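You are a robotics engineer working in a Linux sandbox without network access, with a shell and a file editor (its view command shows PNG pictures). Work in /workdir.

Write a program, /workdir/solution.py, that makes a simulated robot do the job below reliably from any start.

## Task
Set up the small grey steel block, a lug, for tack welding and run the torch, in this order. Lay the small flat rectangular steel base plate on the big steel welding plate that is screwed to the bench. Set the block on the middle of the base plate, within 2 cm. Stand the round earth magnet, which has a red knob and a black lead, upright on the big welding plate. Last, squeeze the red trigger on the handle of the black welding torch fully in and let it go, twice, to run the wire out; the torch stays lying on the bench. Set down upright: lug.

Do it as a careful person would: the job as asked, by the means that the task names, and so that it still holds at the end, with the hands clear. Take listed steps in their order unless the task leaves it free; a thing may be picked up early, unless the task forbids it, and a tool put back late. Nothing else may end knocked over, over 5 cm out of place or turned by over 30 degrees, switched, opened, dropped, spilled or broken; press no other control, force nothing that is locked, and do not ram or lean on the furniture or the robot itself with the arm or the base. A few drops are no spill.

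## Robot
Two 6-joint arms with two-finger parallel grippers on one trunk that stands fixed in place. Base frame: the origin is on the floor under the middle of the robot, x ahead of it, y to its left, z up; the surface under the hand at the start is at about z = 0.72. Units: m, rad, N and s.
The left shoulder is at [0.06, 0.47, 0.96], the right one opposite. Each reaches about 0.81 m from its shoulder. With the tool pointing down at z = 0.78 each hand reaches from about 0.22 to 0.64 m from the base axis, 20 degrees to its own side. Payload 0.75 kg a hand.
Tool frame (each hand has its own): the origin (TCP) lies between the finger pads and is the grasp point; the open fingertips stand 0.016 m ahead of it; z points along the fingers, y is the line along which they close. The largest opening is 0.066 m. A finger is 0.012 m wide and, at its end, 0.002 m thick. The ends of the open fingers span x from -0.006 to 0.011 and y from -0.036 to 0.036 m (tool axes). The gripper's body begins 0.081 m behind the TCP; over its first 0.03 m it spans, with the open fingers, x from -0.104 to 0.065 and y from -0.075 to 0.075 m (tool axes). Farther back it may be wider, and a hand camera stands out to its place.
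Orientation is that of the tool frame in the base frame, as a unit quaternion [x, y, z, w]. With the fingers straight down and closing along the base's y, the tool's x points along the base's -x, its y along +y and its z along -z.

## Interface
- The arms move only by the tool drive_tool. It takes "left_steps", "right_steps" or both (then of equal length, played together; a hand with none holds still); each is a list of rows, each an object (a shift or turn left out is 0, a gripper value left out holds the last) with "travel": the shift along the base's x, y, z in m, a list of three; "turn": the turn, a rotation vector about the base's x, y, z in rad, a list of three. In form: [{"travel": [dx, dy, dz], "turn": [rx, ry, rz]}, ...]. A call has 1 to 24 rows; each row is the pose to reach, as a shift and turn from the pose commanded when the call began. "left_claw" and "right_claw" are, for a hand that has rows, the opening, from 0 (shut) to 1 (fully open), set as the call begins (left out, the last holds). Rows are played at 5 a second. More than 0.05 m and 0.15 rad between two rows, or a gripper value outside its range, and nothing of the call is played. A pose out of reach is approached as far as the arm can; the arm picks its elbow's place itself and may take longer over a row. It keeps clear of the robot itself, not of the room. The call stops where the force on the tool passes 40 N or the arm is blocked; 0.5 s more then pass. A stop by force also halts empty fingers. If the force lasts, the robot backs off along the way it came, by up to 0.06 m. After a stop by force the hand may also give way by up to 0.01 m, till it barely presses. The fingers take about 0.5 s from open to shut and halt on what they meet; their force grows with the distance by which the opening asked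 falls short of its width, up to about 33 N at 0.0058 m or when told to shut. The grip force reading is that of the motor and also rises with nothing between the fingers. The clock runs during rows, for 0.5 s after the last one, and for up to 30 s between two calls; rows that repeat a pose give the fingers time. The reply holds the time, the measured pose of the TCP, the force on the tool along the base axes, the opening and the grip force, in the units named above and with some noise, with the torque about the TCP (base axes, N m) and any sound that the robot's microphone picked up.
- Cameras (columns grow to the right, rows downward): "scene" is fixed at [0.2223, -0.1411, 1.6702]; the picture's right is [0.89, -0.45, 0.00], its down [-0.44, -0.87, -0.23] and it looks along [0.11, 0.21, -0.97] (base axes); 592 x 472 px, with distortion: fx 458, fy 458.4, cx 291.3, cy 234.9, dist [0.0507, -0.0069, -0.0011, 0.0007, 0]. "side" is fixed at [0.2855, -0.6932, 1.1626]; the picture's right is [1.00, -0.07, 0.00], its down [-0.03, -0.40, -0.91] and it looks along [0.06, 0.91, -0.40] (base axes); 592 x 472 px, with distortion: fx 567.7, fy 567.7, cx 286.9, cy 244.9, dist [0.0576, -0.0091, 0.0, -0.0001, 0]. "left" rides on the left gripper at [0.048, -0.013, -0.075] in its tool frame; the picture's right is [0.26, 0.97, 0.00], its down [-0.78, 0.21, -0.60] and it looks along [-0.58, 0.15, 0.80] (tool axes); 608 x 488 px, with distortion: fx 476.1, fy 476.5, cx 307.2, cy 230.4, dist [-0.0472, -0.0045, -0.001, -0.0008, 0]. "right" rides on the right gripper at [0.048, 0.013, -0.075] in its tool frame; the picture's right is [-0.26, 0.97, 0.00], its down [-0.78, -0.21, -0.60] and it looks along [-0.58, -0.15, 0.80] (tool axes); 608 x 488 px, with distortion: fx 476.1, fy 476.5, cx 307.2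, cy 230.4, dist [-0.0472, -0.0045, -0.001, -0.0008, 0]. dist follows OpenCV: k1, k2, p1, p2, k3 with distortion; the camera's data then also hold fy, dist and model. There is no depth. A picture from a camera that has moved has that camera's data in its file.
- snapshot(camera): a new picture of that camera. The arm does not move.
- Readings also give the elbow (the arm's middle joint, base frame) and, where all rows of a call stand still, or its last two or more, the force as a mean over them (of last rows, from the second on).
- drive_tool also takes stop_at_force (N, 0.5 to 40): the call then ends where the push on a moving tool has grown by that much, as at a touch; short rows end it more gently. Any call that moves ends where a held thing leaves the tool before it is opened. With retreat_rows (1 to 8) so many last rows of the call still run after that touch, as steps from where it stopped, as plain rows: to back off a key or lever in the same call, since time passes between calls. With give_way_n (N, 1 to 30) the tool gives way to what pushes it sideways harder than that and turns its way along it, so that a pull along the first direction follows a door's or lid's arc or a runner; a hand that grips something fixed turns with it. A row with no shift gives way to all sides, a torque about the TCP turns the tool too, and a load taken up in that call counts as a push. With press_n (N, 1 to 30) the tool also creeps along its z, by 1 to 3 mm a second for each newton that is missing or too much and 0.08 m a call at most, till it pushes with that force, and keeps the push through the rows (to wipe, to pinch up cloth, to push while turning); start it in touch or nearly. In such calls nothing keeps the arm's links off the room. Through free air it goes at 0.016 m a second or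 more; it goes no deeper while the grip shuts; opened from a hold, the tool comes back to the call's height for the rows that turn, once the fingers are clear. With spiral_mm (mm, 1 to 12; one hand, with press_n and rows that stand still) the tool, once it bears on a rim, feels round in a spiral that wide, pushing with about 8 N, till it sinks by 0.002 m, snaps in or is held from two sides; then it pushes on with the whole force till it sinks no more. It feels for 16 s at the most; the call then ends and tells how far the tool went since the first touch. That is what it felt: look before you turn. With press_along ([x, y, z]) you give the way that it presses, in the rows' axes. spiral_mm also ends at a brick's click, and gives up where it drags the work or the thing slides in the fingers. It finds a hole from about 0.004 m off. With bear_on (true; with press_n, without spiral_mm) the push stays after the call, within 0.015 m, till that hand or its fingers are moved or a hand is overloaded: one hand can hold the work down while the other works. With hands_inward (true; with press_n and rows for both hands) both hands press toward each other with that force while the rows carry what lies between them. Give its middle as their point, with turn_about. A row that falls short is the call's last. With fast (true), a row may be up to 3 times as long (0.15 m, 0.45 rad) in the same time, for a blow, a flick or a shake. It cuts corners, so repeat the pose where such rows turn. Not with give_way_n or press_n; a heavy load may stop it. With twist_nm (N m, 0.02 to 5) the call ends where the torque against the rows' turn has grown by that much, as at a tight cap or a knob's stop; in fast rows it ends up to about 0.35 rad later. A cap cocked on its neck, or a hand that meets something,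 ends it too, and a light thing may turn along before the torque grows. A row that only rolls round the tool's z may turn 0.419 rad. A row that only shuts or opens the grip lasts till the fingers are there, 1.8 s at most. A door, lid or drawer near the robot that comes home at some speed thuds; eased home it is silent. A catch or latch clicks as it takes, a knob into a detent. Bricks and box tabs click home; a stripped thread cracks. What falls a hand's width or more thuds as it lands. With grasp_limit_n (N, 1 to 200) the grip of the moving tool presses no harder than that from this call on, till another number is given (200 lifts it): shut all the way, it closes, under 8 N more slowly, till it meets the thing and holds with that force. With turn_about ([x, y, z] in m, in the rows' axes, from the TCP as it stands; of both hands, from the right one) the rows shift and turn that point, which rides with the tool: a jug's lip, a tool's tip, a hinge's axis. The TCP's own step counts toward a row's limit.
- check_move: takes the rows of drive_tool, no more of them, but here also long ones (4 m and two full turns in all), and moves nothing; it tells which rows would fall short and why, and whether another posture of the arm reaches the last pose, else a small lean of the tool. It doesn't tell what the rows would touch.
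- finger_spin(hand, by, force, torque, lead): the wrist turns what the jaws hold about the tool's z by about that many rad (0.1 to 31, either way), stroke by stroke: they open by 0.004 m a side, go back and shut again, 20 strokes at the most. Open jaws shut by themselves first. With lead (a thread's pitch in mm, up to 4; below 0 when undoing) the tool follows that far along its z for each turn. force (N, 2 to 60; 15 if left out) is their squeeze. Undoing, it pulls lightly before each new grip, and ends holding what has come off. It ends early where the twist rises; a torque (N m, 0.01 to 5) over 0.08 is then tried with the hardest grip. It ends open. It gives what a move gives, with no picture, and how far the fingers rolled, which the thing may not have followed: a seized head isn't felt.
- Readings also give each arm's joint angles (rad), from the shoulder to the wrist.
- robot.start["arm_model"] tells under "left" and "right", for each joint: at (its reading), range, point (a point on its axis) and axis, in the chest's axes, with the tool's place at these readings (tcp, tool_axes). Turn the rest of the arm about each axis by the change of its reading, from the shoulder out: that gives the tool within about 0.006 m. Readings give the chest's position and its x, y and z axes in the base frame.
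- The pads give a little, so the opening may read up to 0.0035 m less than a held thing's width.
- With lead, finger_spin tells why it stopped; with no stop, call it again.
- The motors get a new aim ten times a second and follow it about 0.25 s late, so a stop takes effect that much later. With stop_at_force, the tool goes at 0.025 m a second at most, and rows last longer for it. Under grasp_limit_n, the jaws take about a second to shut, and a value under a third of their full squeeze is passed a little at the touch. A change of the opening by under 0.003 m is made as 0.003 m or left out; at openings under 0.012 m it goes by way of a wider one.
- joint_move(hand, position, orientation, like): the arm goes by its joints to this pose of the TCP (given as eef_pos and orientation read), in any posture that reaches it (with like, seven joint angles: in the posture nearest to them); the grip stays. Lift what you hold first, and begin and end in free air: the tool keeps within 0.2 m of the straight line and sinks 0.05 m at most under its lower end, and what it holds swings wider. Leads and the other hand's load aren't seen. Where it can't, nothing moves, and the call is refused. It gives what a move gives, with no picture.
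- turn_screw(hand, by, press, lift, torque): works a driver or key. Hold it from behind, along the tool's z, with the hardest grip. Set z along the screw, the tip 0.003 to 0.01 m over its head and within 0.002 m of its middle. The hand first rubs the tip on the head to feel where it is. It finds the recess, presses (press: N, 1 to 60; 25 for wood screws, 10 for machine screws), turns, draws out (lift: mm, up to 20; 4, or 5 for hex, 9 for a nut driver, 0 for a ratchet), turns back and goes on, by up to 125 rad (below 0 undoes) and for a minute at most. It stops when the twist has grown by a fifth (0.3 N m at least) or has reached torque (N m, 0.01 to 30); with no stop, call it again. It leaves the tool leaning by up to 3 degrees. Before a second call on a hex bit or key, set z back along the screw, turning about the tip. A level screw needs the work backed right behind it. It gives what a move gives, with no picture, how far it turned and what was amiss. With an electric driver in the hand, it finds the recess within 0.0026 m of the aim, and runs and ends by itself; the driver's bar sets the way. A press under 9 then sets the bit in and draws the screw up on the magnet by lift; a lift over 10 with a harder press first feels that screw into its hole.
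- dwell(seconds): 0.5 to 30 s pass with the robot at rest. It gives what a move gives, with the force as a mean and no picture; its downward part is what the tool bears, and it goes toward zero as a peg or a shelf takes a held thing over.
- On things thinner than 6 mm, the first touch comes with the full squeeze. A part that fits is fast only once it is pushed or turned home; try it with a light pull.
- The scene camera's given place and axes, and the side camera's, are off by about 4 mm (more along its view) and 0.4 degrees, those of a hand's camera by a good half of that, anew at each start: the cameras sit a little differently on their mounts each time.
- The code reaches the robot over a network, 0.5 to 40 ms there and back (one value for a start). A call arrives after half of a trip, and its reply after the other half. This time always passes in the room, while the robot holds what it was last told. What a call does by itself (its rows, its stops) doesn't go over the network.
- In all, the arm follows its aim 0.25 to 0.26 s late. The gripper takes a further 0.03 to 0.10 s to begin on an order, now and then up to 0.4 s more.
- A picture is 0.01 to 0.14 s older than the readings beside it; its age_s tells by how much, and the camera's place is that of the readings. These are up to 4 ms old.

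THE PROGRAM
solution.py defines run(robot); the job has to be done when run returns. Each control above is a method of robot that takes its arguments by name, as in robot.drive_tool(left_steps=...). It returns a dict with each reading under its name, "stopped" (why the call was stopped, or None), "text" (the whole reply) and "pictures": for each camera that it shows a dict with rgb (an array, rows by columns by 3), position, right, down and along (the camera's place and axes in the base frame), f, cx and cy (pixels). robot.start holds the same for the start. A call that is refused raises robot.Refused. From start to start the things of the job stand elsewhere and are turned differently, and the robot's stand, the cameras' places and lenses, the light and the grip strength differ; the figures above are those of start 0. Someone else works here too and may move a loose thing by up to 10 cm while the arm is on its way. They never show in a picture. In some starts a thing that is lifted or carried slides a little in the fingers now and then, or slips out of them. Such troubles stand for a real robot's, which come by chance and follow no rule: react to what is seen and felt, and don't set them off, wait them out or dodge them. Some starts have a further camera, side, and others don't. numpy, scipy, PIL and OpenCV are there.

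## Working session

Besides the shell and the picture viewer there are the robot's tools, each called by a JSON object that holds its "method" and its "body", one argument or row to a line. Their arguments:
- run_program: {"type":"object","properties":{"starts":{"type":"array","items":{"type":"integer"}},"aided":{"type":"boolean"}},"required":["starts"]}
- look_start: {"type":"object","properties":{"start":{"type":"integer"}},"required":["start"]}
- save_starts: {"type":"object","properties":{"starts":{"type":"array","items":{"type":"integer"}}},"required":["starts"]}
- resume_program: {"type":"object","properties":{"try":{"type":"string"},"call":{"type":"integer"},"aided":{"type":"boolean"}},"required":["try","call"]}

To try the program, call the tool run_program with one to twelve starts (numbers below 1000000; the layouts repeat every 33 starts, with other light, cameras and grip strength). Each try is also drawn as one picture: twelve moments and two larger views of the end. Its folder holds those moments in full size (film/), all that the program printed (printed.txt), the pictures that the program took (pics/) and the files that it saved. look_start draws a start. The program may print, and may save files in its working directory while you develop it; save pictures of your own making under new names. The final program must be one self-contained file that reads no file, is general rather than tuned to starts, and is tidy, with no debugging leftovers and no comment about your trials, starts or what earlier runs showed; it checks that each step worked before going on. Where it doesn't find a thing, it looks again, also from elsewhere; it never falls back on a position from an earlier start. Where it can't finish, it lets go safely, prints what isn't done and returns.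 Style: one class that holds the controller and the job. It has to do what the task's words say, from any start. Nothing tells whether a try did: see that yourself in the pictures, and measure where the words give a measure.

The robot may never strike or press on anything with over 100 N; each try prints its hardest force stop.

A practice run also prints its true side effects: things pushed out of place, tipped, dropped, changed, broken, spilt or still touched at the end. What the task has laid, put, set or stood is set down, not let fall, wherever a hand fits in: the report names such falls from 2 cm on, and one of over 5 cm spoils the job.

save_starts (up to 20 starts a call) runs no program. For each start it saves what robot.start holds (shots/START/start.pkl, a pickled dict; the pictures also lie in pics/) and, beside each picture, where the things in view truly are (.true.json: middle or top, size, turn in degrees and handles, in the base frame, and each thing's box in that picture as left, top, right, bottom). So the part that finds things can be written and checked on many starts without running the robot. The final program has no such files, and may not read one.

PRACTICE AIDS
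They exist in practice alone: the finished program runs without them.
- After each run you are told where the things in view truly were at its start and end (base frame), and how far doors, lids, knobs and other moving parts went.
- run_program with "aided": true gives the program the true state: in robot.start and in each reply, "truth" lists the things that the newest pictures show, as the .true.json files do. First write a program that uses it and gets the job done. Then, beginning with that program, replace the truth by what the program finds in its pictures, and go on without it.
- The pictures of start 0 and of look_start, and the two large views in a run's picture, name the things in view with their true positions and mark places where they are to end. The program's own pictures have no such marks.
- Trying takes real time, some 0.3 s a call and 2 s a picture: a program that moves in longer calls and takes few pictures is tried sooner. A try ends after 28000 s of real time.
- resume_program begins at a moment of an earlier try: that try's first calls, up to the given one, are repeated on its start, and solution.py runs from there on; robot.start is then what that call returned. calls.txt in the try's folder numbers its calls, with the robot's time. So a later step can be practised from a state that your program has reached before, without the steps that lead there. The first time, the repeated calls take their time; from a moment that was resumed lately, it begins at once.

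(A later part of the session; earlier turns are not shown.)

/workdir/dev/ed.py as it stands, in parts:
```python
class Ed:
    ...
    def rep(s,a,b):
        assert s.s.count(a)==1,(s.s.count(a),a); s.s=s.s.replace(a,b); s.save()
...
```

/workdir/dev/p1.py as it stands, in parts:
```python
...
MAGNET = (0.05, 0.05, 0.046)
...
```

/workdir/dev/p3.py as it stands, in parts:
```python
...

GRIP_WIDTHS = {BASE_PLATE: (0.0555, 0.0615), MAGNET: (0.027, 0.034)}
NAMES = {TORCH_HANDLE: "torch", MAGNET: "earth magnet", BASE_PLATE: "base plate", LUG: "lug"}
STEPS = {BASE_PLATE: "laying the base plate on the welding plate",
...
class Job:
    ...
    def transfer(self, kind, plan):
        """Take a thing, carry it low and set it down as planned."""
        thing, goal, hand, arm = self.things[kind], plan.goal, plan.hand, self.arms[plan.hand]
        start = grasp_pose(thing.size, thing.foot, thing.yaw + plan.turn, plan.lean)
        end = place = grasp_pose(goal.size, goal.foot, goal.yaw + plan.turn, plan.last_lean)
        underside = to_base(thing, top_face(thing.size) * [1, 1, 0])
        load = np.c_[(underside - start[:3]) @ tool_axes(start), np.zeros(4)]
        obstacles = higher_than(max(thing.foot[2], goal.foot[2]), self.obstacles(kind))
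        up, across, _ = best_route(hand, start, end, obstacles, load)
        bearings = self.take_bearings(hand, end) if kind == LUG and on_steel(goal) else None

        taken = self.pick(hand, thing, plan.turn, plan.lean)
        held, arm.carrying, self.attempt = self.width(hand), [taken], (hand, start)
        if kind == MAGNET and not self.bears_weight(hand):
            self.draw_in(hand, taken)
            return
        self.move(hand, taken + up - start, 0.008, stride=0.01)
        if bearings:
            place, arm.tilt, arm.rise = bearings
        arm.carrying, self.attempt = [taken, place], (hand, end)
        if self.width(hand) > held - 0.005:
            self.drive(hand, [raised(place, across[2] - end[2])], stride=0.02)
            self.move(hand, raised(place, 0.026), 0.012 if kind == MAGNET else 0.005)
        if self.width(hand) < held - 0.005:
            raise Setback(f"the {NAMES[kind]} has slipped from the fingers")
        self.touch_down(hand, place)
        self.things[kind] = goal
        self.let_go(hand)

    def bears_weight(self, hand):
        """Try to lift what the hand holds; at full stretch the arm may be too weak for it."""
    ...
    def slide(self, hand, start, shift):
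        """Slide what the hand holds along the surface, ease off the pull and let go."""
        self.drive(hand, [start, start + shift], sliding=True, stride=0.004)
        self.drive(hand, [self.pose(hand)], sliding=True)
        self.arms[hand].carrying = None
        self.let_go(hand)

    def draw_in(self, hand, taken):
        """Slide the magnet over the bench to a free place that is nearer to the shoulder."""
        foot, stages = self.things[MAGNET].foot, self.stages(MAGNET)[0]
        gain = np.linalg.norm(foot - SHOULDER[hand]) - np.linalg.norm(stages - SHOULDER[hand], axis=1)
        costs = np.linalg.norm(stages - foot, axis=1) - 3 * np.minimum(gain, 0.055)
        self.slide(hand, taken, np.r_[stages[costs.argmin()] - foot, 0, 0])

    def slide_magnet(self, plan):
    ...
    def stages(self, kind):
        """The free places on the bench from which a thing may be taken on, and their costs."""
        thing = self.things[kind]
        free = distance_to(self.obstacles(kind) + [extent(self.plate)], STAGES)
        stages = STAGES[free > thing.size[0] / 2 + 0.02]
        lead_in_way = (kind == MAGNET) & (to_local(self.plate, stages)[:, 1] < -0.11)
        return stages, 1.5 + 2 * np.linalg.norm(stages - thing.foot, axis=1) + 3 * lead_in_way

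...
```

{"method": "run_program", "body": {
  "starts": [15,28,4,5,9,10,14,18]
}}

```text
start 15: the program ran to its end; ended at 646 s after 214 calls; force stops 0; side effects: none; picture: runs/021_start15/film.png
truly, at the start (base frame, m): steel base plate middle [0.262, 0.166, 0.724], turned 80.0 degrees; welding plate top [0.55, 0.29, 0.732], turned -90.0 degrees; steel lug middle [0.353, 0.365, 0.735], turned -87.0 degrees; steel base plate top top [0.262, 0.166, 0.728], turned 80.0 degrees; earth magnet middle [0.558, -0.035, 0.743], turned 30.0 degrees; torch trigger middle [0.444, -0.156, 0.735], slid to -0.0 (shut 0.0, open 0.005); welding torch middle [0.435, -0.136, 0.735], turned -90.0 degrees; pliers middle [0.552, 0.527, 0.728], turned 5.0 degrees; bench grinder start button middle [0.572, -0.199, 0.765], slid to -0.0 (shut 0.0, open 0.005); earth lead middle [0.554, -0.214, 0.733]; drive wheel middle [0.65, -0.115, 0.85], turned to 0.0 degrees (shut 0.0, open 360.0); bench grinder stop button middle [0.572, -0.243, 0.765], slid to -0.0 (shut 0.0, open 0.005); wire brush middle [0.535, 0.615, 0.74], turned 0.0 degrees
truly, at the end (base frame, m): steel base plate middle [0.481, 0.361, 0.736], turned 81.0 degrees; welding plate top [0.55, 0.29, 0.732], turned -90.0 degrees; steel lug middle [0.48, 0.361, 0.755], turned -90.0 degrees; steel base plate top top [0.481, 0.361, 0.74], turned 81.0 degrees; earth magnet middle [0.524, 0.165, 0.755], turned 29.0 degrees; torch trigger middle [0.441, -0.156, 0.735], slid to -0.0 (shut 0.0, open 0.005)
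truly, parts that move: torch trigger slides from 0 (shut) to 5 (open) mm: -0 at the start, -0 to 5 on the way, -0 at the end; bench grinder start button slides from 0 (shut) to 5 (open) mm: -0 at the start, -0 to -0 on the way, -0 at the end; drive wheel turns from 0 (shut) to 360 (open) degrees: 0 at the start, 0 to 0 on the way, 0 at the end; bench grinder stop button slides from 0 (shut) to 5 (open) mm: -0 at the start, -0 to -0 on the way, -0 at the end; bench scale tare button slides from 0 (shut) to 2 (open) mm: -0 at the start, -0 to -0 on the way, -0 at the end; welder power switch turns from 0 (shut) to 90 (open) degrees: 90 at the start, 90 to 90 on the way, 90 at the end; current dial turns from -60 (shut) to 60 (open) degrees: 0 at the start, 0 to 0 on the way, 0 at the end; trigger mode switch turns from 0 (shut) to 90 (open) degrees: 0 at the start, 0 to 0 on the way, 0 at the end
The job is done.
real 645 calls 214 clock 645.9

start 28: the program ran to its end; ended at 377 s after 125 calls; force stops 0; side effects: none; picture: runs/021_start28/film.png
truly, at the start (base frame, m): steel base plate middle [0.286, -0.085, 0.724], turned -112.0 degrees; welding plate top [0.629, -0.219, 0.732], turned -135.0 degrees; steel lug middle [0.54, -0.001, 0.735], turned -25.0 degrees; steel base plate top top [0.286, -0.085, 0.728], turned -112.0 degrees; earth magnet middle [0.431, -0.443, 0.743], turned -178.0 degrees; torch trigger middle [0.239, -0.46, 0.735], slid to -0.0 (shut 0.0, open 0.005); drive wheel middle [0.414, -0.576, 0.85], turned to 0.0 degrees (shut 0.0, open 360.0); welding torch middle [0.247, -0.439, 0.735], turned -135.0 degrees; bench grinder start button middle [0.299, -0.581, 0.765], slid to -0.0 (shut 0.0, open 0.005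); bench grinder stop button middle [0.268, -0.612, 0.765], slid to -0.0 (shut 0.0, open 0.005); earth lead middle [0.222, -0.622, 0.727]
truly, at the end (base frame, m): steel base plate middle [0.561, -0.203, 0.736], turned -140.0 degrees; welding plate top [0.629, -0.219, 0.732], turned -135.0 degrees; steel lug middle [0.557, -0.197, 0.755], turned -19.0 degrees; steel base plate top top [0.561, -0.203, 0.74], turned -140.0 degrees; earth magnet middle [0.563, -0.327, 0.755], turned -121.0 degrees; torch trigger middle [0.234, -0.455, 0.735], slid to -0.0 (shut 0.0, open 0.005); welding torch middle [0.243, -0.434, 0.735], turned -134.0 degrees
truly, parts that move: torch trigger slides from 0 (shut) to 5 (open) mm: -0 at the start, -0 to 5.1 on the way, -0 at the end; drive wheel turns from 0 (shut) to 360 (open) degrees: 0 at the start, 0 to 0 on the way, 0 at the end; bench grinder start button slides from 0 (shut) to 5 (open) mm: -0 at the start, -0 to -0 on the way, -0 at the end; bench grinder stop button slides from 0 (shut) to 5 (open) mm: -0 at the start, -0 to -0 on the way, -0 at the end; bench scale tare button slides from 0 (shut) to 2 (open) mm: -0 at the start, -0 to -0 on the way, -0 at the end
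The job is done.
real 362 calls 125 clock 376.5

start 4: the program ran to its end; ended at 642 s after 185 calls; force stops 1, the hardest at 40 N; side effects: none; picture: runs/021_start4/film.png
truly, at the start (base frame, m): steel base plate middle [0.341, -0.061, 0.724], turned 73.0 degrees; welding plate top [0.6, 0.19, 0.732], turned -90.0 degrees; steel lug middle [0.229, 0.235, 0.735], turned -94.0 degrees; steel base plate top top [0.341, -0.061, 0.728], turned 73.0 degrees; earth magnet middle [0.591, -0.057, 0.743], turned 64.0 degrees; torch trigger middle [0.494, -0.257, 0.735], slid to -0.0 (shut 0.0, open 0.005); welding torch middle [0.485, -0.236, 0.735], turned -90.0 degrees; drive wheel middle [0.7, -0.215, 0.85], turned to 0.0 degrees (shut 0.0, open 360.0); bench grinder start button middle [0.622, -0.299, 0.765], slid to -0.0 (shut 0.0, open 0.005); bench grinder stop button middle [0.622, -0.343, 0.765], slid to -0.0 (shut 0.0, open 0.005); earth lead middle [0.628, -0.334, 0.729]
truly, at the end (base frame, m): steel base plate middle [0.548, 0.263, 0.736], turned 109.0 degrees; welding plate top [0.6, 0.19, 0.732], turned -90.0 degrees; steel lug middle [0.553, 0.266, 0.755], turned 9.0 degrees; steel base plate top top [0.548, 0.263, 0.74], turned 109.0 degrees; earth magnet middle [0.515, 0.06, 0.755], turned 74.0 degrees; torch trigger middle [0.492, -0.257, 0.735], slid to -0.0 (shut 0.0, open 0.005)
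truly, parts that move: torch trigger slides from 0 (shut) to 5 (open) mm: -0 at the start, -0 to 5.1 on the way, -0 at the end; drive wheel turns from 0 (shut) to 360 (open) degrees: 0 at the start, 0 to 0 on the way, 0 at the end; bench grinder start button slides from 0 (shut) to 5 (open) mm: -0 at the start, -0 to -0 on the way, -0 at the end; bench grinder stop button slides from 0 (shut) to 5 (open) mm: -0 at the start, -0 to -0 on the way, -0 at the end
The job is done.
real 608 calls 185 clock 642.5

start 5: the program ran to its end; ended at 290 s after 111 calls; force stops 0; side effects: none; picture: runs/021_start5/film.png
truly, at the start (base frame, m): steel base plate middle [0.308, 0.055, 0.724], turned 89.0 degrees; welding plate top [0.55, 0.29, 0.732], turned -90.0 degrees; steel lug middle [0.284, 0.389, 0.735], turned -39.0 degrees; steel base plate top top [0.308, 0.055, 0.728], turned 89.0 degrees; earth magnet middle [0.54, 0.036, 0.743], turned -4.0 degrees; torch trigger middle [0.444, -0.157, 0.735], slid to -0.0 (shut 0.0, open 0.005); welding torch middle [0.435, -0.136, 0.735], turned -90.0 degrees; drive wheel middle [0.65, -0.115, 0.85], turned to 0.0 degrees (shut 0.0, open 360.0); bench grinder start button middle [0.572, -0.199, 0.765], slid to -0.0 (shut 0.0, open 0.005); bench grinder stop button middle [0.572, -0.243, 0.765], slid to -0.0 (shut 0.0, open 0.005); pliers middle [0.552, 0.527, 0.728], turned 5.0 degrees; earth lead middle [0.572, -0.296, 0.727]; wire brush middle [0.535, 0.615, 0.74], turned 0.0 degrees
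truly, at the end (base frame, m): steel base plate middle [0.496, 0.358, 0.736], turned 84.0 degrees; welding plate top [0.55, 0.29, 0.732], turned -90.0 degrees; steel lug middle [0.496, 0.352, 0.755], turned -57.0 degrees; steel base plate top top [0.496, 0.358, 0.74], turned 84.0 degrees; earth magnet middle [0.461, 0.146, 0.755], turned 23.0 degrees; torch trigger middle [0.442, -0.156, 0.735], slid to -0.0 (shut 0.0, open 0.005)
truly, parts that move: torch trigger slides from 0 (shut) to 5 (open) mm: -0 at the start, -0 to 5 on the way, -0 at the end; drive wheel turns from 0 (shut) to 360 (open) degrees: 0 at the start, 0 to 0 on the way, 0 at the end; bench grinder start button slides from 0 (shut) to 5 (open) mm: -0 at the start, -0 to -0 on the way, -0 at the end; bench grinder stop button slides from 0 (shut) to 5 (open) mm: -0 at the start, -0 to -0 on the way, -0 at the end; welder power switch turns from 0 (shut) to 90 (open) degrees: 90 at the start, 90 to 90 on the way, 90 at the end
The job is done.
real 308 calls 111 clock 289.8

start 9: the program ran to its end; ended at 496 s after 151 calls; force stops 1, the hardest at 40 N; side effects: none; picture: runs/021_start9/film.png
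truly, at the start (base frame, m): steel base plate middle [0.272, 0.014, 0.724], turned 13.0 degrees; welding plate top [0.6, 0.19, 0.732], turned -90.0 degrees; steel lug middle [0.335, 0.105, 0.735], turned -52.0 degrees; steel base plate top top [0.272, 0.014, 0.728], turned 13.0 degrees; earth magnet middle [0.585, -0.096, 0.743], turned 114.0 degrees; torch trigger middle [0.494, -0.257, 0.735], slid to -0.0 (shut 0.0, open 0.005); welding torch middle [0.485, -0.236, 0.735], turned -90.0 degrees; drive wheel middle [0.7, -0.215, 0.85], turned to 0.0 degrees (shut 0.0, open 360.0); bench grinder start button middle [0.622, -0.299, 0.765], slid to -0.0 (shut 0.0, open 0.005); bench grinder stop button middle [0.622, -0.343, 0.765], slid to -0.0 (shut 0.0, open 0.005); earth lead middle [0.582, -0.346, 0.727]; pliers middle [0.602, 0.427, 0.728], turned 5.0 degrees
truly, at the end (base frame, m): steel base plate middle [0.547, 0.257, 0.736], turned 108.0 degrees; welding plate top [0.6, 0.19, 0.732], turned -90.0 degrees; steel lug middle [0.542, 0.259, 0.755], turned -52.0 degrees; steel base plate top top [0.547, 0.257, 0.74], turned 108.0 degrees; earth magnet middle [0.503, 0.072, 0.755], turned 135.0 degrees; torch trigger middle [0.489, -0.257, 0.735], slid to -0.0 (shut 0.0, open 0.005)
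truly, parts that move: torch trigger slides from 0 (shut) to 5 (open) mm: -0 at the start, -0 to 5 on the way, -0 at the end; drive wheel turns from 0 (shut) to 360 (open) degrees: 0 at the start, 0 to 0 on the way, 0 at the end; bench grinder start button slides from 0 (shut) to 5 (open) mm: -0 at the start, -0 to -0 on the way, -0 at the end; bench grinder stop button slides from 0 (shut) to 5 (open) mm: -0 at the start, -0 to -0 on the way, -0 at the end; welder power switch turns from 0 (shut) to 90 (open) degrees: 90 at the start, 90 to 90 on the way, 90 at the end; current dial turns from -60 (shut) to 60 (open) degrees: 0 at the start, 0 to 0 on the way, 0 at the end; trigger mode switch turns from 0 (shut) to 90 (open) degrees: 0 at the start, 0 to 0 on the way, 0 at the end
The job is done.
real 488 calls 151 clock 496.2

start 10: the program ran to its end; ended at 369 s after 122 calls; force stops 1, the hardest at 40 N; side effects: none; picture: runs/021_start10/film.png
truly, at the start (base frame, m): steel base plate middle [0.304, -0.05, 0.724], turned -40.0 degrees; welding plate top [0.55, 0.24, 0.732], turned -90.0 degrees; steel lug middle [0.345, 0.267, 0.735], turned -39.0 degrees; steel base plate top top [0.304, -0.05, 0.728], turned -40.0 degrees; earth magnet middle [0.562, -0.016, 0.743], turned -47.0 degrees; torch trigger middle [0.444, -0.206, 0.735], slid to -0.0 (shut 0.0, open 0.005); pliers middle [0.552, 0.477, 0.728], turned 5.0 degrees; welding torch middle [0.435, -0.186, 0.735], turned -90.0 degrees; drive wheel middle [0.65, -0.165, 0.85], turned to 0.0 degrees (shut 0.0, open 360.0); bench grinder start button middle [0.572, -0.249, 0.765], slid to -0.0 (shut 0.0, open 0.005); wire brush middle [0.535, 0.565, 0.74], turned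 0.0 degrees; bench grinder stop button middle [0.572, -0.293, 0.765], slid to -0.0 (shut 0.0, open 0.005)
truly, at the end (base frame, m): steel base plate middle [0.498, 0.316, 0.736], turned -43.0 degrees; welding plate top [0.55, 0.24, 0.732], turned -90.0 degrees; steel lug middle [0.501, 0.315, 0.755], turned -51.0 degrees; steel base plate top top [0.498, 0.316, 0.74], turned -43.0 degrees; earth magnet middle [0.466, 0.11, 0.755], turned -60.0 degrees; torch trigger middle [0.439, -0.206, 0.735], slid to -0.0 (shut 0.0, open 0.005)
truly, parts that move: torch trigger slides from 0 (shut) to 5 (open) mm: -0 at the start, -0 to 5 on the way, -0 at the end; drive wheel turns from 0 (shut) to 360 (open) degrees: 0 at the start, 0 to 0 on the way, 0 at the end; bench grinder start button slides from 0 (shut) to 5 (open) mm: -0 at the start, -0 to -0 on the way, -0 at the end; bench grinder stop button slides from 0 (shut) to 5 (open) mm: -0 at the start, -0 to -0 on the way, -0 at the end; welder power switch turns from 0 (shut) to 90 (open) degrees: 90 at the start, 90 to 90 on the way, 90 at the end
The job is done.
real 369 calls 122 clock 369.3

start 14: the program ran to its end; ended at 1226 s after 330 calls; force stops 0; side effects: none; picture: runs/021_start14/film.png
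truly, at the start (base frame, m): steel base plate middle [0.269, -0.064, 0.724], turned 62.0 degrees; welding plate top [0.6, 0.29, 0.732], turned -90.0 degrees; steel lug middle [0.346, 0.179, 0.735], turned -171.0 degrees; steel base plate top top [0.269, -0.064, 0.728], turned 62.0 degrees; earth magnet middle [0.6, -0.049, 0.743], turned -21.0 degrees; torch trigger middle [0.494, -0.156, 0.735], slid to -0.0 (shut 0.0, open 0.005); welding torch middle [0.485, -0.136, 0.735], turned -90.0 degrees; pliers middle [0.602, 0.527, 0.728], turned 5.0 degrees; bench grinder start button middle [0.622, -0.199, 0.765], slid to -0.0 (shut 0.0, open 0.005); earth lead middle [0.603, -0.232, 0.738]; wire brush middle [0.585, 0.615, 0.74], turned 0.0 degrees; bench grinder stop button middle [0.622, -0.243, 0.765], slid to -0.0 (shut 0.0, open 0.005); drive wheel middle [0.7, -0.115, 0.85], turned to 0.0 degrees (shut 0.0, open 360.0)
truly, at the end (base frame, m): steel base plate middle [0.541, 0.365, 0.736], turned 58.0 degrees; welding plate top [0.6, 0.29, 0.732], turned -90.0 degrees; steel lug middle [0.542, 0.364, 0.755], turned -172.0 degrees; steel base plate top top [0.541, 0.365, 0.74], turned 58.0 degrees; earth magnet middle [0.511, 0.143, 0.755], turned -2.0 degrees; torch trigger middle [0.492, -0.157, 0.735], slid to -0.0 (shut 0.0, open 0.005)
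truly, parts that move: torch trigger slides from 0 (shut) to 5 (open) mm: -0 at the start, -0 to 5.1 on the way, -0 at the end; bench grinder start button slides from 0 (shut) to 5 (open) mm: -0 at the start, -0 to -0 on the way, -0 at the end; bench grinder stop button slides from 0 (shut) to 5 (open) mm: -0 at the start, -0 to -0 on the way, -0 at the end; drive wheel turns from 0 (shut) to 360 (open) degrees: 0 at the start, 0 to 0 on the way, 0 at the end; welder power switch turns from 0 (shut) to 90 (open) degrees: 90 at the start, 90 to 90 on the way, 90 at the end; current dial turns from -60 (shut) to 60 (open) degrees: 0 at the start, 0 to 0 on the way, 0 at the end; trigger mode switch turns from 0 (shut) to 90 (open) degrees: 0 at the start, 0 to 0 on the way, 0 at the end
The job is done.
real 1147 calls 330 clock 1226.0

start 18: the program ran to its end; ended at 738 s after 204 calls; force stops 1, the hardest at 40 N; side effects: none; picture: runs/021_start18/film.png
truly, at the start (base frame, m): steel base plate middle [0.263, -0.102, 0.724], turned -140.0 degrees; welding plate top [0.6, 0.19, 0.732], turned -90.0 degrees; steel lug middle [0.4, 0.042, 0.735], turned 85.0 degrees; steel base plate top top [0.263, -0.102, 0.728], turned -140.0 degrees; earth magnet middle [0.591, -0.1, 0.743], turned 92.0 degrees; torch trigger middle [0.494, -0.257, 0.735], slid to -0.0 (shut 0.0, open 0.005); welding torch middle [0.485, -0.236, 0.735], turned -90.0 degrees; earth lead middle [0.574, -0.312, 0.73]; bench grinder start button middle [0.622, -0.299, 0.765], slid to -0.0 (shut 0.0, open 0.005); drive wheel middle [0.7, -0.215, 0.85], turned to 0.0 degrees (shut 0.0, open 360.0); bench grinder stop button middle [0.622, -0.343, 0.765], slid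 to -0.0 (shut 0.0, open 0.005)
truly, at the end (base frame, m): steel base plate middle [0.547, 0.271, 0.736], turned -71.0 degrees; welding plate top [0.6, 0.19, 0.732], turned -90.0 degrees; steel lug middle [0.55, 0.269, 0.755], turned 100.0 degrees; steel base plate top top [0.547, 0.271, 0.74], turned -71.0 degrees; earth magnet middle [0.515, 0.075, 0.755], turned 115.0 degrees; torch trigger middle [0.491, -0.257, 0.735], slid to -0.0 (shut 0.0, open 0.005)
truly, parts that move: torch trigger slides from 0 (shut) to 5 (open) mm: -0 at the start, -0 to 5.1 on the way, -0 at the end; bench grinder start button slides from 0 (shut) to 5 (open) mm: -0 at the start, -0 to -0 on the way, -0 at the end; drive wheel turns from 0 (shut) to 360 (open) degrees: 0 at the start, 0 to 0 on the way, 0 at the end; bench grinder stop button slides from 0 (shut) to 5 (open) mm: -0 at the start, -0 to -0 on the way, -0 at the end; welder power switch turns from 0 (shut) to 90 (open) degrees: 90 at the start, 90 to 90 on the way, 90 at the end; current dial turns from -60 (shut) to 60 (open) degrees: 0 at the start, 0 to 0 on the way, 0 at the end
The job is done.
real 678 calls 204 clock 738.3
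```

```bash
cd /workdir/dev; for s in 15 4 5 9 10 14 18; do echo "=== $s"; python tr.py 021_start$s | cut -c1-130 | sed -E 's/steel |earth //; s/ goal.*//; s/tilt.*Setback//'; done
```

```text
=== 15
DRAG
PLAN base plate left cost -0.1 turn 0 lean 0
PLAN lug left cost 0.2 turn 0 lean 10
PLAN magnet left cost 5.9 turn 300 lean 50
PLAN slide left [-28.4 48.4 0. 0. 0. ]
PLAN magnet left cost 2.6 turn 330 lean 40
    114 l 452,160,805 10,40 d77,-164,19 F-6,9,-0 e0.93 w0 !! row 6 the held thing lef
PLAN magnet left cost 3.3 turn 330 lean 40
    142 l 529,-17,791 -30,40 d3,-2,3 F4,-6,0 e0.83 w0 T !! row 1 the held thing lef
PLAN magnet left cost 3.8 turn 290 lean 50
=== 4
PLAN base plate right cost 2.3 turn 0 lean 0
    #8 sight (340,-57,720) 73.8 -> None share 0.11 : the hand does not see the thing as it was
PLAN base plate right cost 2.4 turn 0 lean 0
PLAN base plate left cost 0.7 turn 0 lean -10
PLAN lug left cost 1.6 turn 90 lean 20
PLAN magnet right cost 7.6 turn 20 lean 50
=== 5
PLAN base plate left cost -0.2 turn 180 lean 0
PLAN lug left cost 0.2 turn 180 lean -10
PLAN magnet left cost 2.2 turn 340 lean 40
=== 9
PLAN base plate left cost 0.4 turn 0 lean 0
    #11 sight (278,28,720) 14.8 -> None share 0.28 : the hand does not see the thing as it wa
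PLAN base plate left cost 1.2 turn 0 lean -10
PLAN lug left cost 0.3 turn 180 lean 10
PLAN magnet right cost 6.6 turn 10 lean 50
=== 10
PLAN base plate left cost 1.6 turn 180 lean 10
PLAN lug left cost 0.0 turn 180 lean 0
PLAN magnet left cost 4.9 turn 300 lean 50
=== 14
PLAN base plate left cost 1.8 turn 0 lean -10
    21 l 268,-62,780 64,-10 d2,-2,8 F2,-5,-0 e0.87 w0 !! row 9 the held thing lef
PLAN base plate left cost 1.8 turn 180 lean 10
PLAN lug left cost 0.0 turn 0 lean 0
PLAN magnet right cost 10.6 turn 10 lean 50
    #122 fingers 0.0 w 37.1 grip 33.6 at (601,-54,762) 10.0 50.0 Setback: the fingers shut to 0.0371 m.
PLAN magnet right cost 12.0 turn 10 lean 50
    #155 fingers 0.0 w 37.1 grip 33.0 at (600,-57,764) 10.2 50.3 Setback: the fingers shut to 0.0371 m.
PLAN magnet right cost 12.9 turn 10 lean 50
    #185 fingers 0.0 w 36.7 grip 33.2 at (601,-62,760) 9.7 49.7 Setback: the fingers shut to 0.0367 m.
PLAN magnet right cost 13.4 turn 10 lean 50
    #217 fingers 0.0 w 37.4 grip 33.3 at (604,-71,763) 10.4 50.1 Setback: the fingers shut to 0.0374 m.
PLAN magnet right cost 12.7 turn 10 lean 50
PLAN magnet left cost 0.3 turn 280 lean 20
=== 18
PLAN base plate right cost 2.4 turn 0 lean 0
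    #10 sight (262,-100,720) 39.5 -> None share 0.42 : the hand does not see the thing as it 
PLAN base plate right cost 2.4 turn 0 lean 0
PLAN base plate left cost 0.5 turn 0 lean -10
PLAN lug left cost 0.6 turn 0 lean -20
PLAN magnet right cost 7.5 turn 10 lean 50
```

```bash
cd /workdir/dev; cat ov2.py; python tr.py 021_start14 104 123 | cut -c1-120; python tr.py 021_start15 136 143 | cut -c1-120; grep -h "SURVEY.*base plate" ../runs/021_start{4,9,18}/trace.txt | cut -c1-70 | awk 'NR<40' | grep -E "#(6|7|8|9|1[0-9]) "
```

```text
"""python ov2.py run:n,n run:n ... : hand views with guess (yellow) and the fit (green), whatever its share"""
import ov,sys
from ov import *
ims=[]
for a in sys.argv[1:]:
    run,ns=a.split(':'); L=load(run)
    for e in L:
        if e['n'] in map(int,ns.split(',')):
            v=e['view']; im=bright(v); im[v.usable==0]=im[v.usable==0]*[1,1,.5]; txt=f"{run[-4:]} #{e['n']}"
            if 'thing' in e:
                draw(im,v,e['thing'],(255,255,0)); got=[]; f0=ov.fit_thing
                def spy(*a,**k):
                    got.append(f0(*a,**k)); return got[-1]
                ov.fit_thing=spy; ov.closer_look(v,e['thing'],e['pose'][0],e['radius']); ov.fit_thing=f0
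                if got:
                    r=got[-1]; v2=moved_view(v,e['pose'][0],np.r_[0,0,r[2],Rotation.from_matrix(r[1]).as_rotvec()]); draw(im,v2,r[0],(0,255,0)); txt+=f' {r[3]:.2f}'
            cv2.putText(im,txt,(5,470),0,.8,(0,255,255),2); ims.append(im)
sheet(ims[:12],3 if len(ims)<10 else 4,.75 if len(ims)<10 else .6)
#104 sight (537,372,732) 60.0 -> (540,359,732) 58.5 share 0.80 tilt [0.3 1.2 0. ] rise -1.0
#105 sight (540,359,740) 10.0 -> (542,360,740) 9.6 share 0.55 tilt [2.1 1.2 0. ] rise 4.0
PLAN earth magnet right cost 10.6 turn 10 lean 50 goal (370,40,720) 10.0
107 l 0,210,970 -103,0 d7,-1,13 F-2,-13,1 e1.91 w66
109 r 513,-55,798 10,50 d-4,-6,-14 F-0,0,4 e1.27 w66
#110 sight (593,-41,720) 0.0 -> (601,-57,720) 0.0 share 0.82 tilt [0.2 0.3 0. ] rise 1.4
112 r 574,-62,786 10,50 d-0,1,-2 F2,2,5 e1.02 w66
#113 sight (601,-57,720) 0.0 -> (601,-55,720) 0.0 share 0.93 tilt [-0.5 0.3 -0. ] rise 1.9
115 r 583,-59,778 10,50 d0,0,-2 F1,3,5 e0.95 w66
118 r 598,-56,765 10,50 d-2,-0,-2 F-3,-4,6 e0.86 w66
#119 sight (601,-55,720) 0.0 -> (601,-54,720) 0.0 share 0.88 tilt [-0.3 -0.1 -0. ] rise 1.3
121 r 601,-55,763 10,50 d1,-0,0 F-1,-1,4 e0.82 w66
#122 fingers 0.0 w 37.1 grip 33.6 at (601,-54,762) 10.0 50.0
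Setback: the fingers shut to 0.0371 m.
#123 fingers 1.0 w 66.1 grip 0.1 at (601,-53,762) 10.0 50.2
137 l 526,-16,766 330,40 d-1,0,-2 F0,-1,5 e0.85 w66
#138 sight (528,-16,720) 0.0 -> (527,-16,720) 0.0 share 0.87 tilt [-0.5 1.2 0. ] rise 0.8
139 l 528,-17,763 330,40 d1,-0,2 F3,-3,3 e0.82 w66
#140 fingers 0.0 w 31.5 grip 21.1 at (528,-16,762) -29.9 40.4
142 l 529,-17,791 -30,40 d3,-2,3 F4,-6,0 e0.83 w0 T
!! row 1 the held thing lef
143 l 532,-19,796 -30,41 d-2,1,-4 F3,-4,2 e0.83 w0 T
SURVEY #15 steel base plate  (362.8,-155.5,720) 75.0 0.98/0.54 (727.0,
SURVEY #18 steel base plate  (237.1,57.4,720) 22.5 0.95/0.54 (733.0,20
SURVEY #6 steel base plate  (266.8,-91.1,720) 37.5 0.98/0.54 (725.7,30
SURVEY #14 steel base plate  (309.7,-127.3,720) 45.0 0.98/0.52 (725.9,
```

```bash
cd /workdir/dev; python ov2.py 021_start14:110,113,119,152,182,214; python tr.py 021_start14 228 262 | cut -c1-110 | grep -E "sight|fingers"
```

```text
#230 sight (539,373,732) 52.5 -> (542,360,732) 59.6 share 0.73 tilt [ 0.4 0.3 -0. ] rise -1.1
#231 sight (540,359,740) 9.2 -> (542,360,740) 9.3 share 0.30 tilt [ 1. 1.1 -0. ] rise 1.8
#235 sight (599,-64,720) 0.0 -> (608,-79,720) 0.0 share 1.00 tilt [-0.4 0.7 0. ] rise 2.0
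#238 sight (608,-79,720) 0.0 -> (607,-77,720) 0.0 share 1.00 tilt [-0.5 0.6 -0. ] rise 1.1
#246 sight (607,-77,720) 0.0 -> (606,-76,720) 0.0 share 1.00 tilt [-0.1 0.4 -0. ] rise 0.7
#249 fingers 0.0 w 31.1 grip 33.2 at (604,-77,761) 9.9 50.2
```

View /workdir/view/a.png

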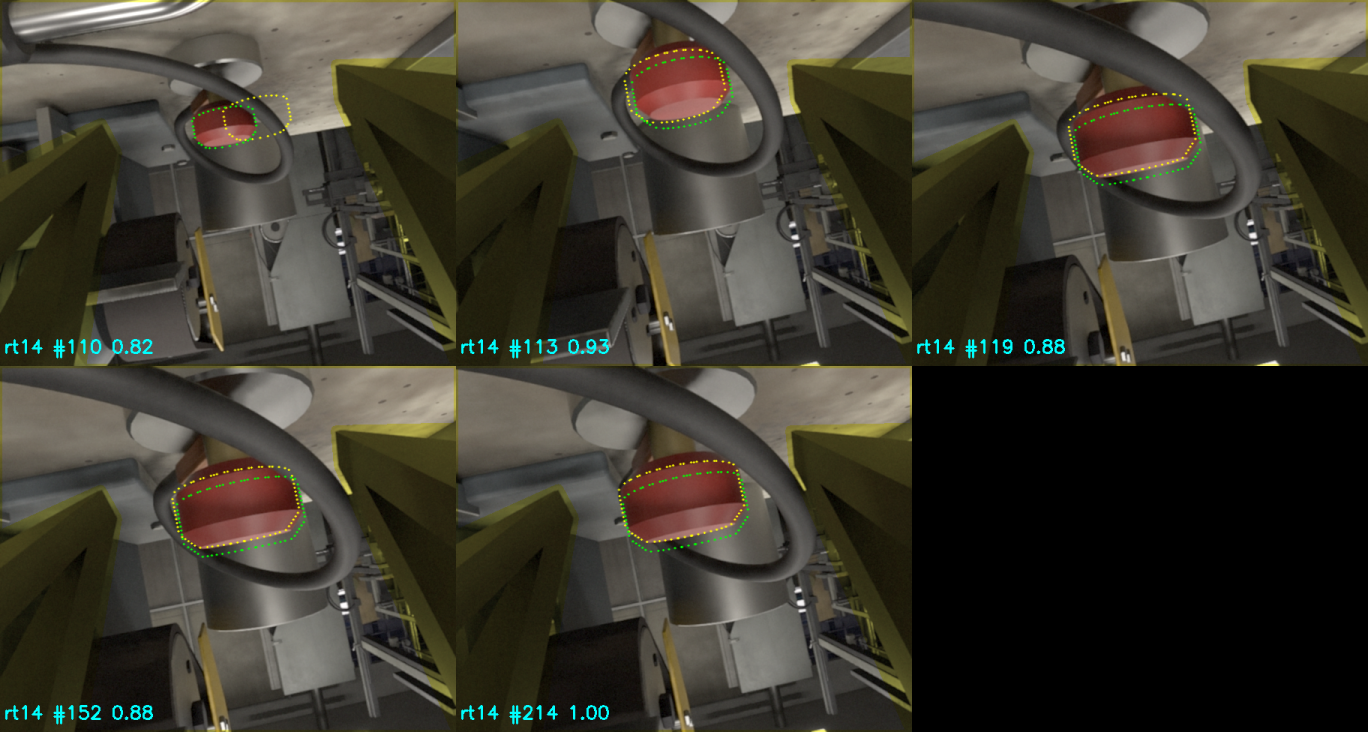

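```bash
cd /workdir/dev; cat > e9.py <<'E'
from ed import Ed
e=Ed('p3.py')
e.rep('''MAGNET: (0.027, 0.034)}
''','''MAGNET: (0.027, 0.041)}
KNOB_ALONE = 0.034   # a wider grip on the magnet has its lead between the fingers
''')
e.rep("if kind == MAGNET and not self.bears_weight(hand):","if kind == MAGNET and (held > KNOB_ALONE or not self.bears_weight(hand)):")
e.rep('''        """Slide the magnet over the bench to a free place that is nearer to the shoulder."""''','''        """Slide the magnet over the bench toward the shoulder, to take it there in another way."""''')
e.rep('''        self.slide(hand, taken, np.r_[stages[costs.argmin()] - foot, 0, 0])
''','''        shift = np.r_[stages[costs.argmin()] - foot, 0, 0]
        self.slide(hand, taken, shift)
        self.failures.append((hand, taken + shift))
''')
E
python e9.py; cat p1.py p1b.py p2.py p3.py dbg0.py > ../solution.py
cat > sb.sh <<'E'
for d in /workdir/runs/$1_*; do s=$(basename $d); echo "=== $s"; python /workdir/dev/tr.py $s | cut -c1-130 | sed -E 's/steel |earth //; s/ goal.*//; s/tilt.*Setback//; s/PLAN //; s/ cost//; s/turn //; s/lean //; s/the hand does not see.*/unseen/' | awk '/^ /{printf "\n%s\n",$0;next}{printf "%s; ",$0}END{print ""}' | grep -v '^$'; done
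E
```

```text
(no output)
```

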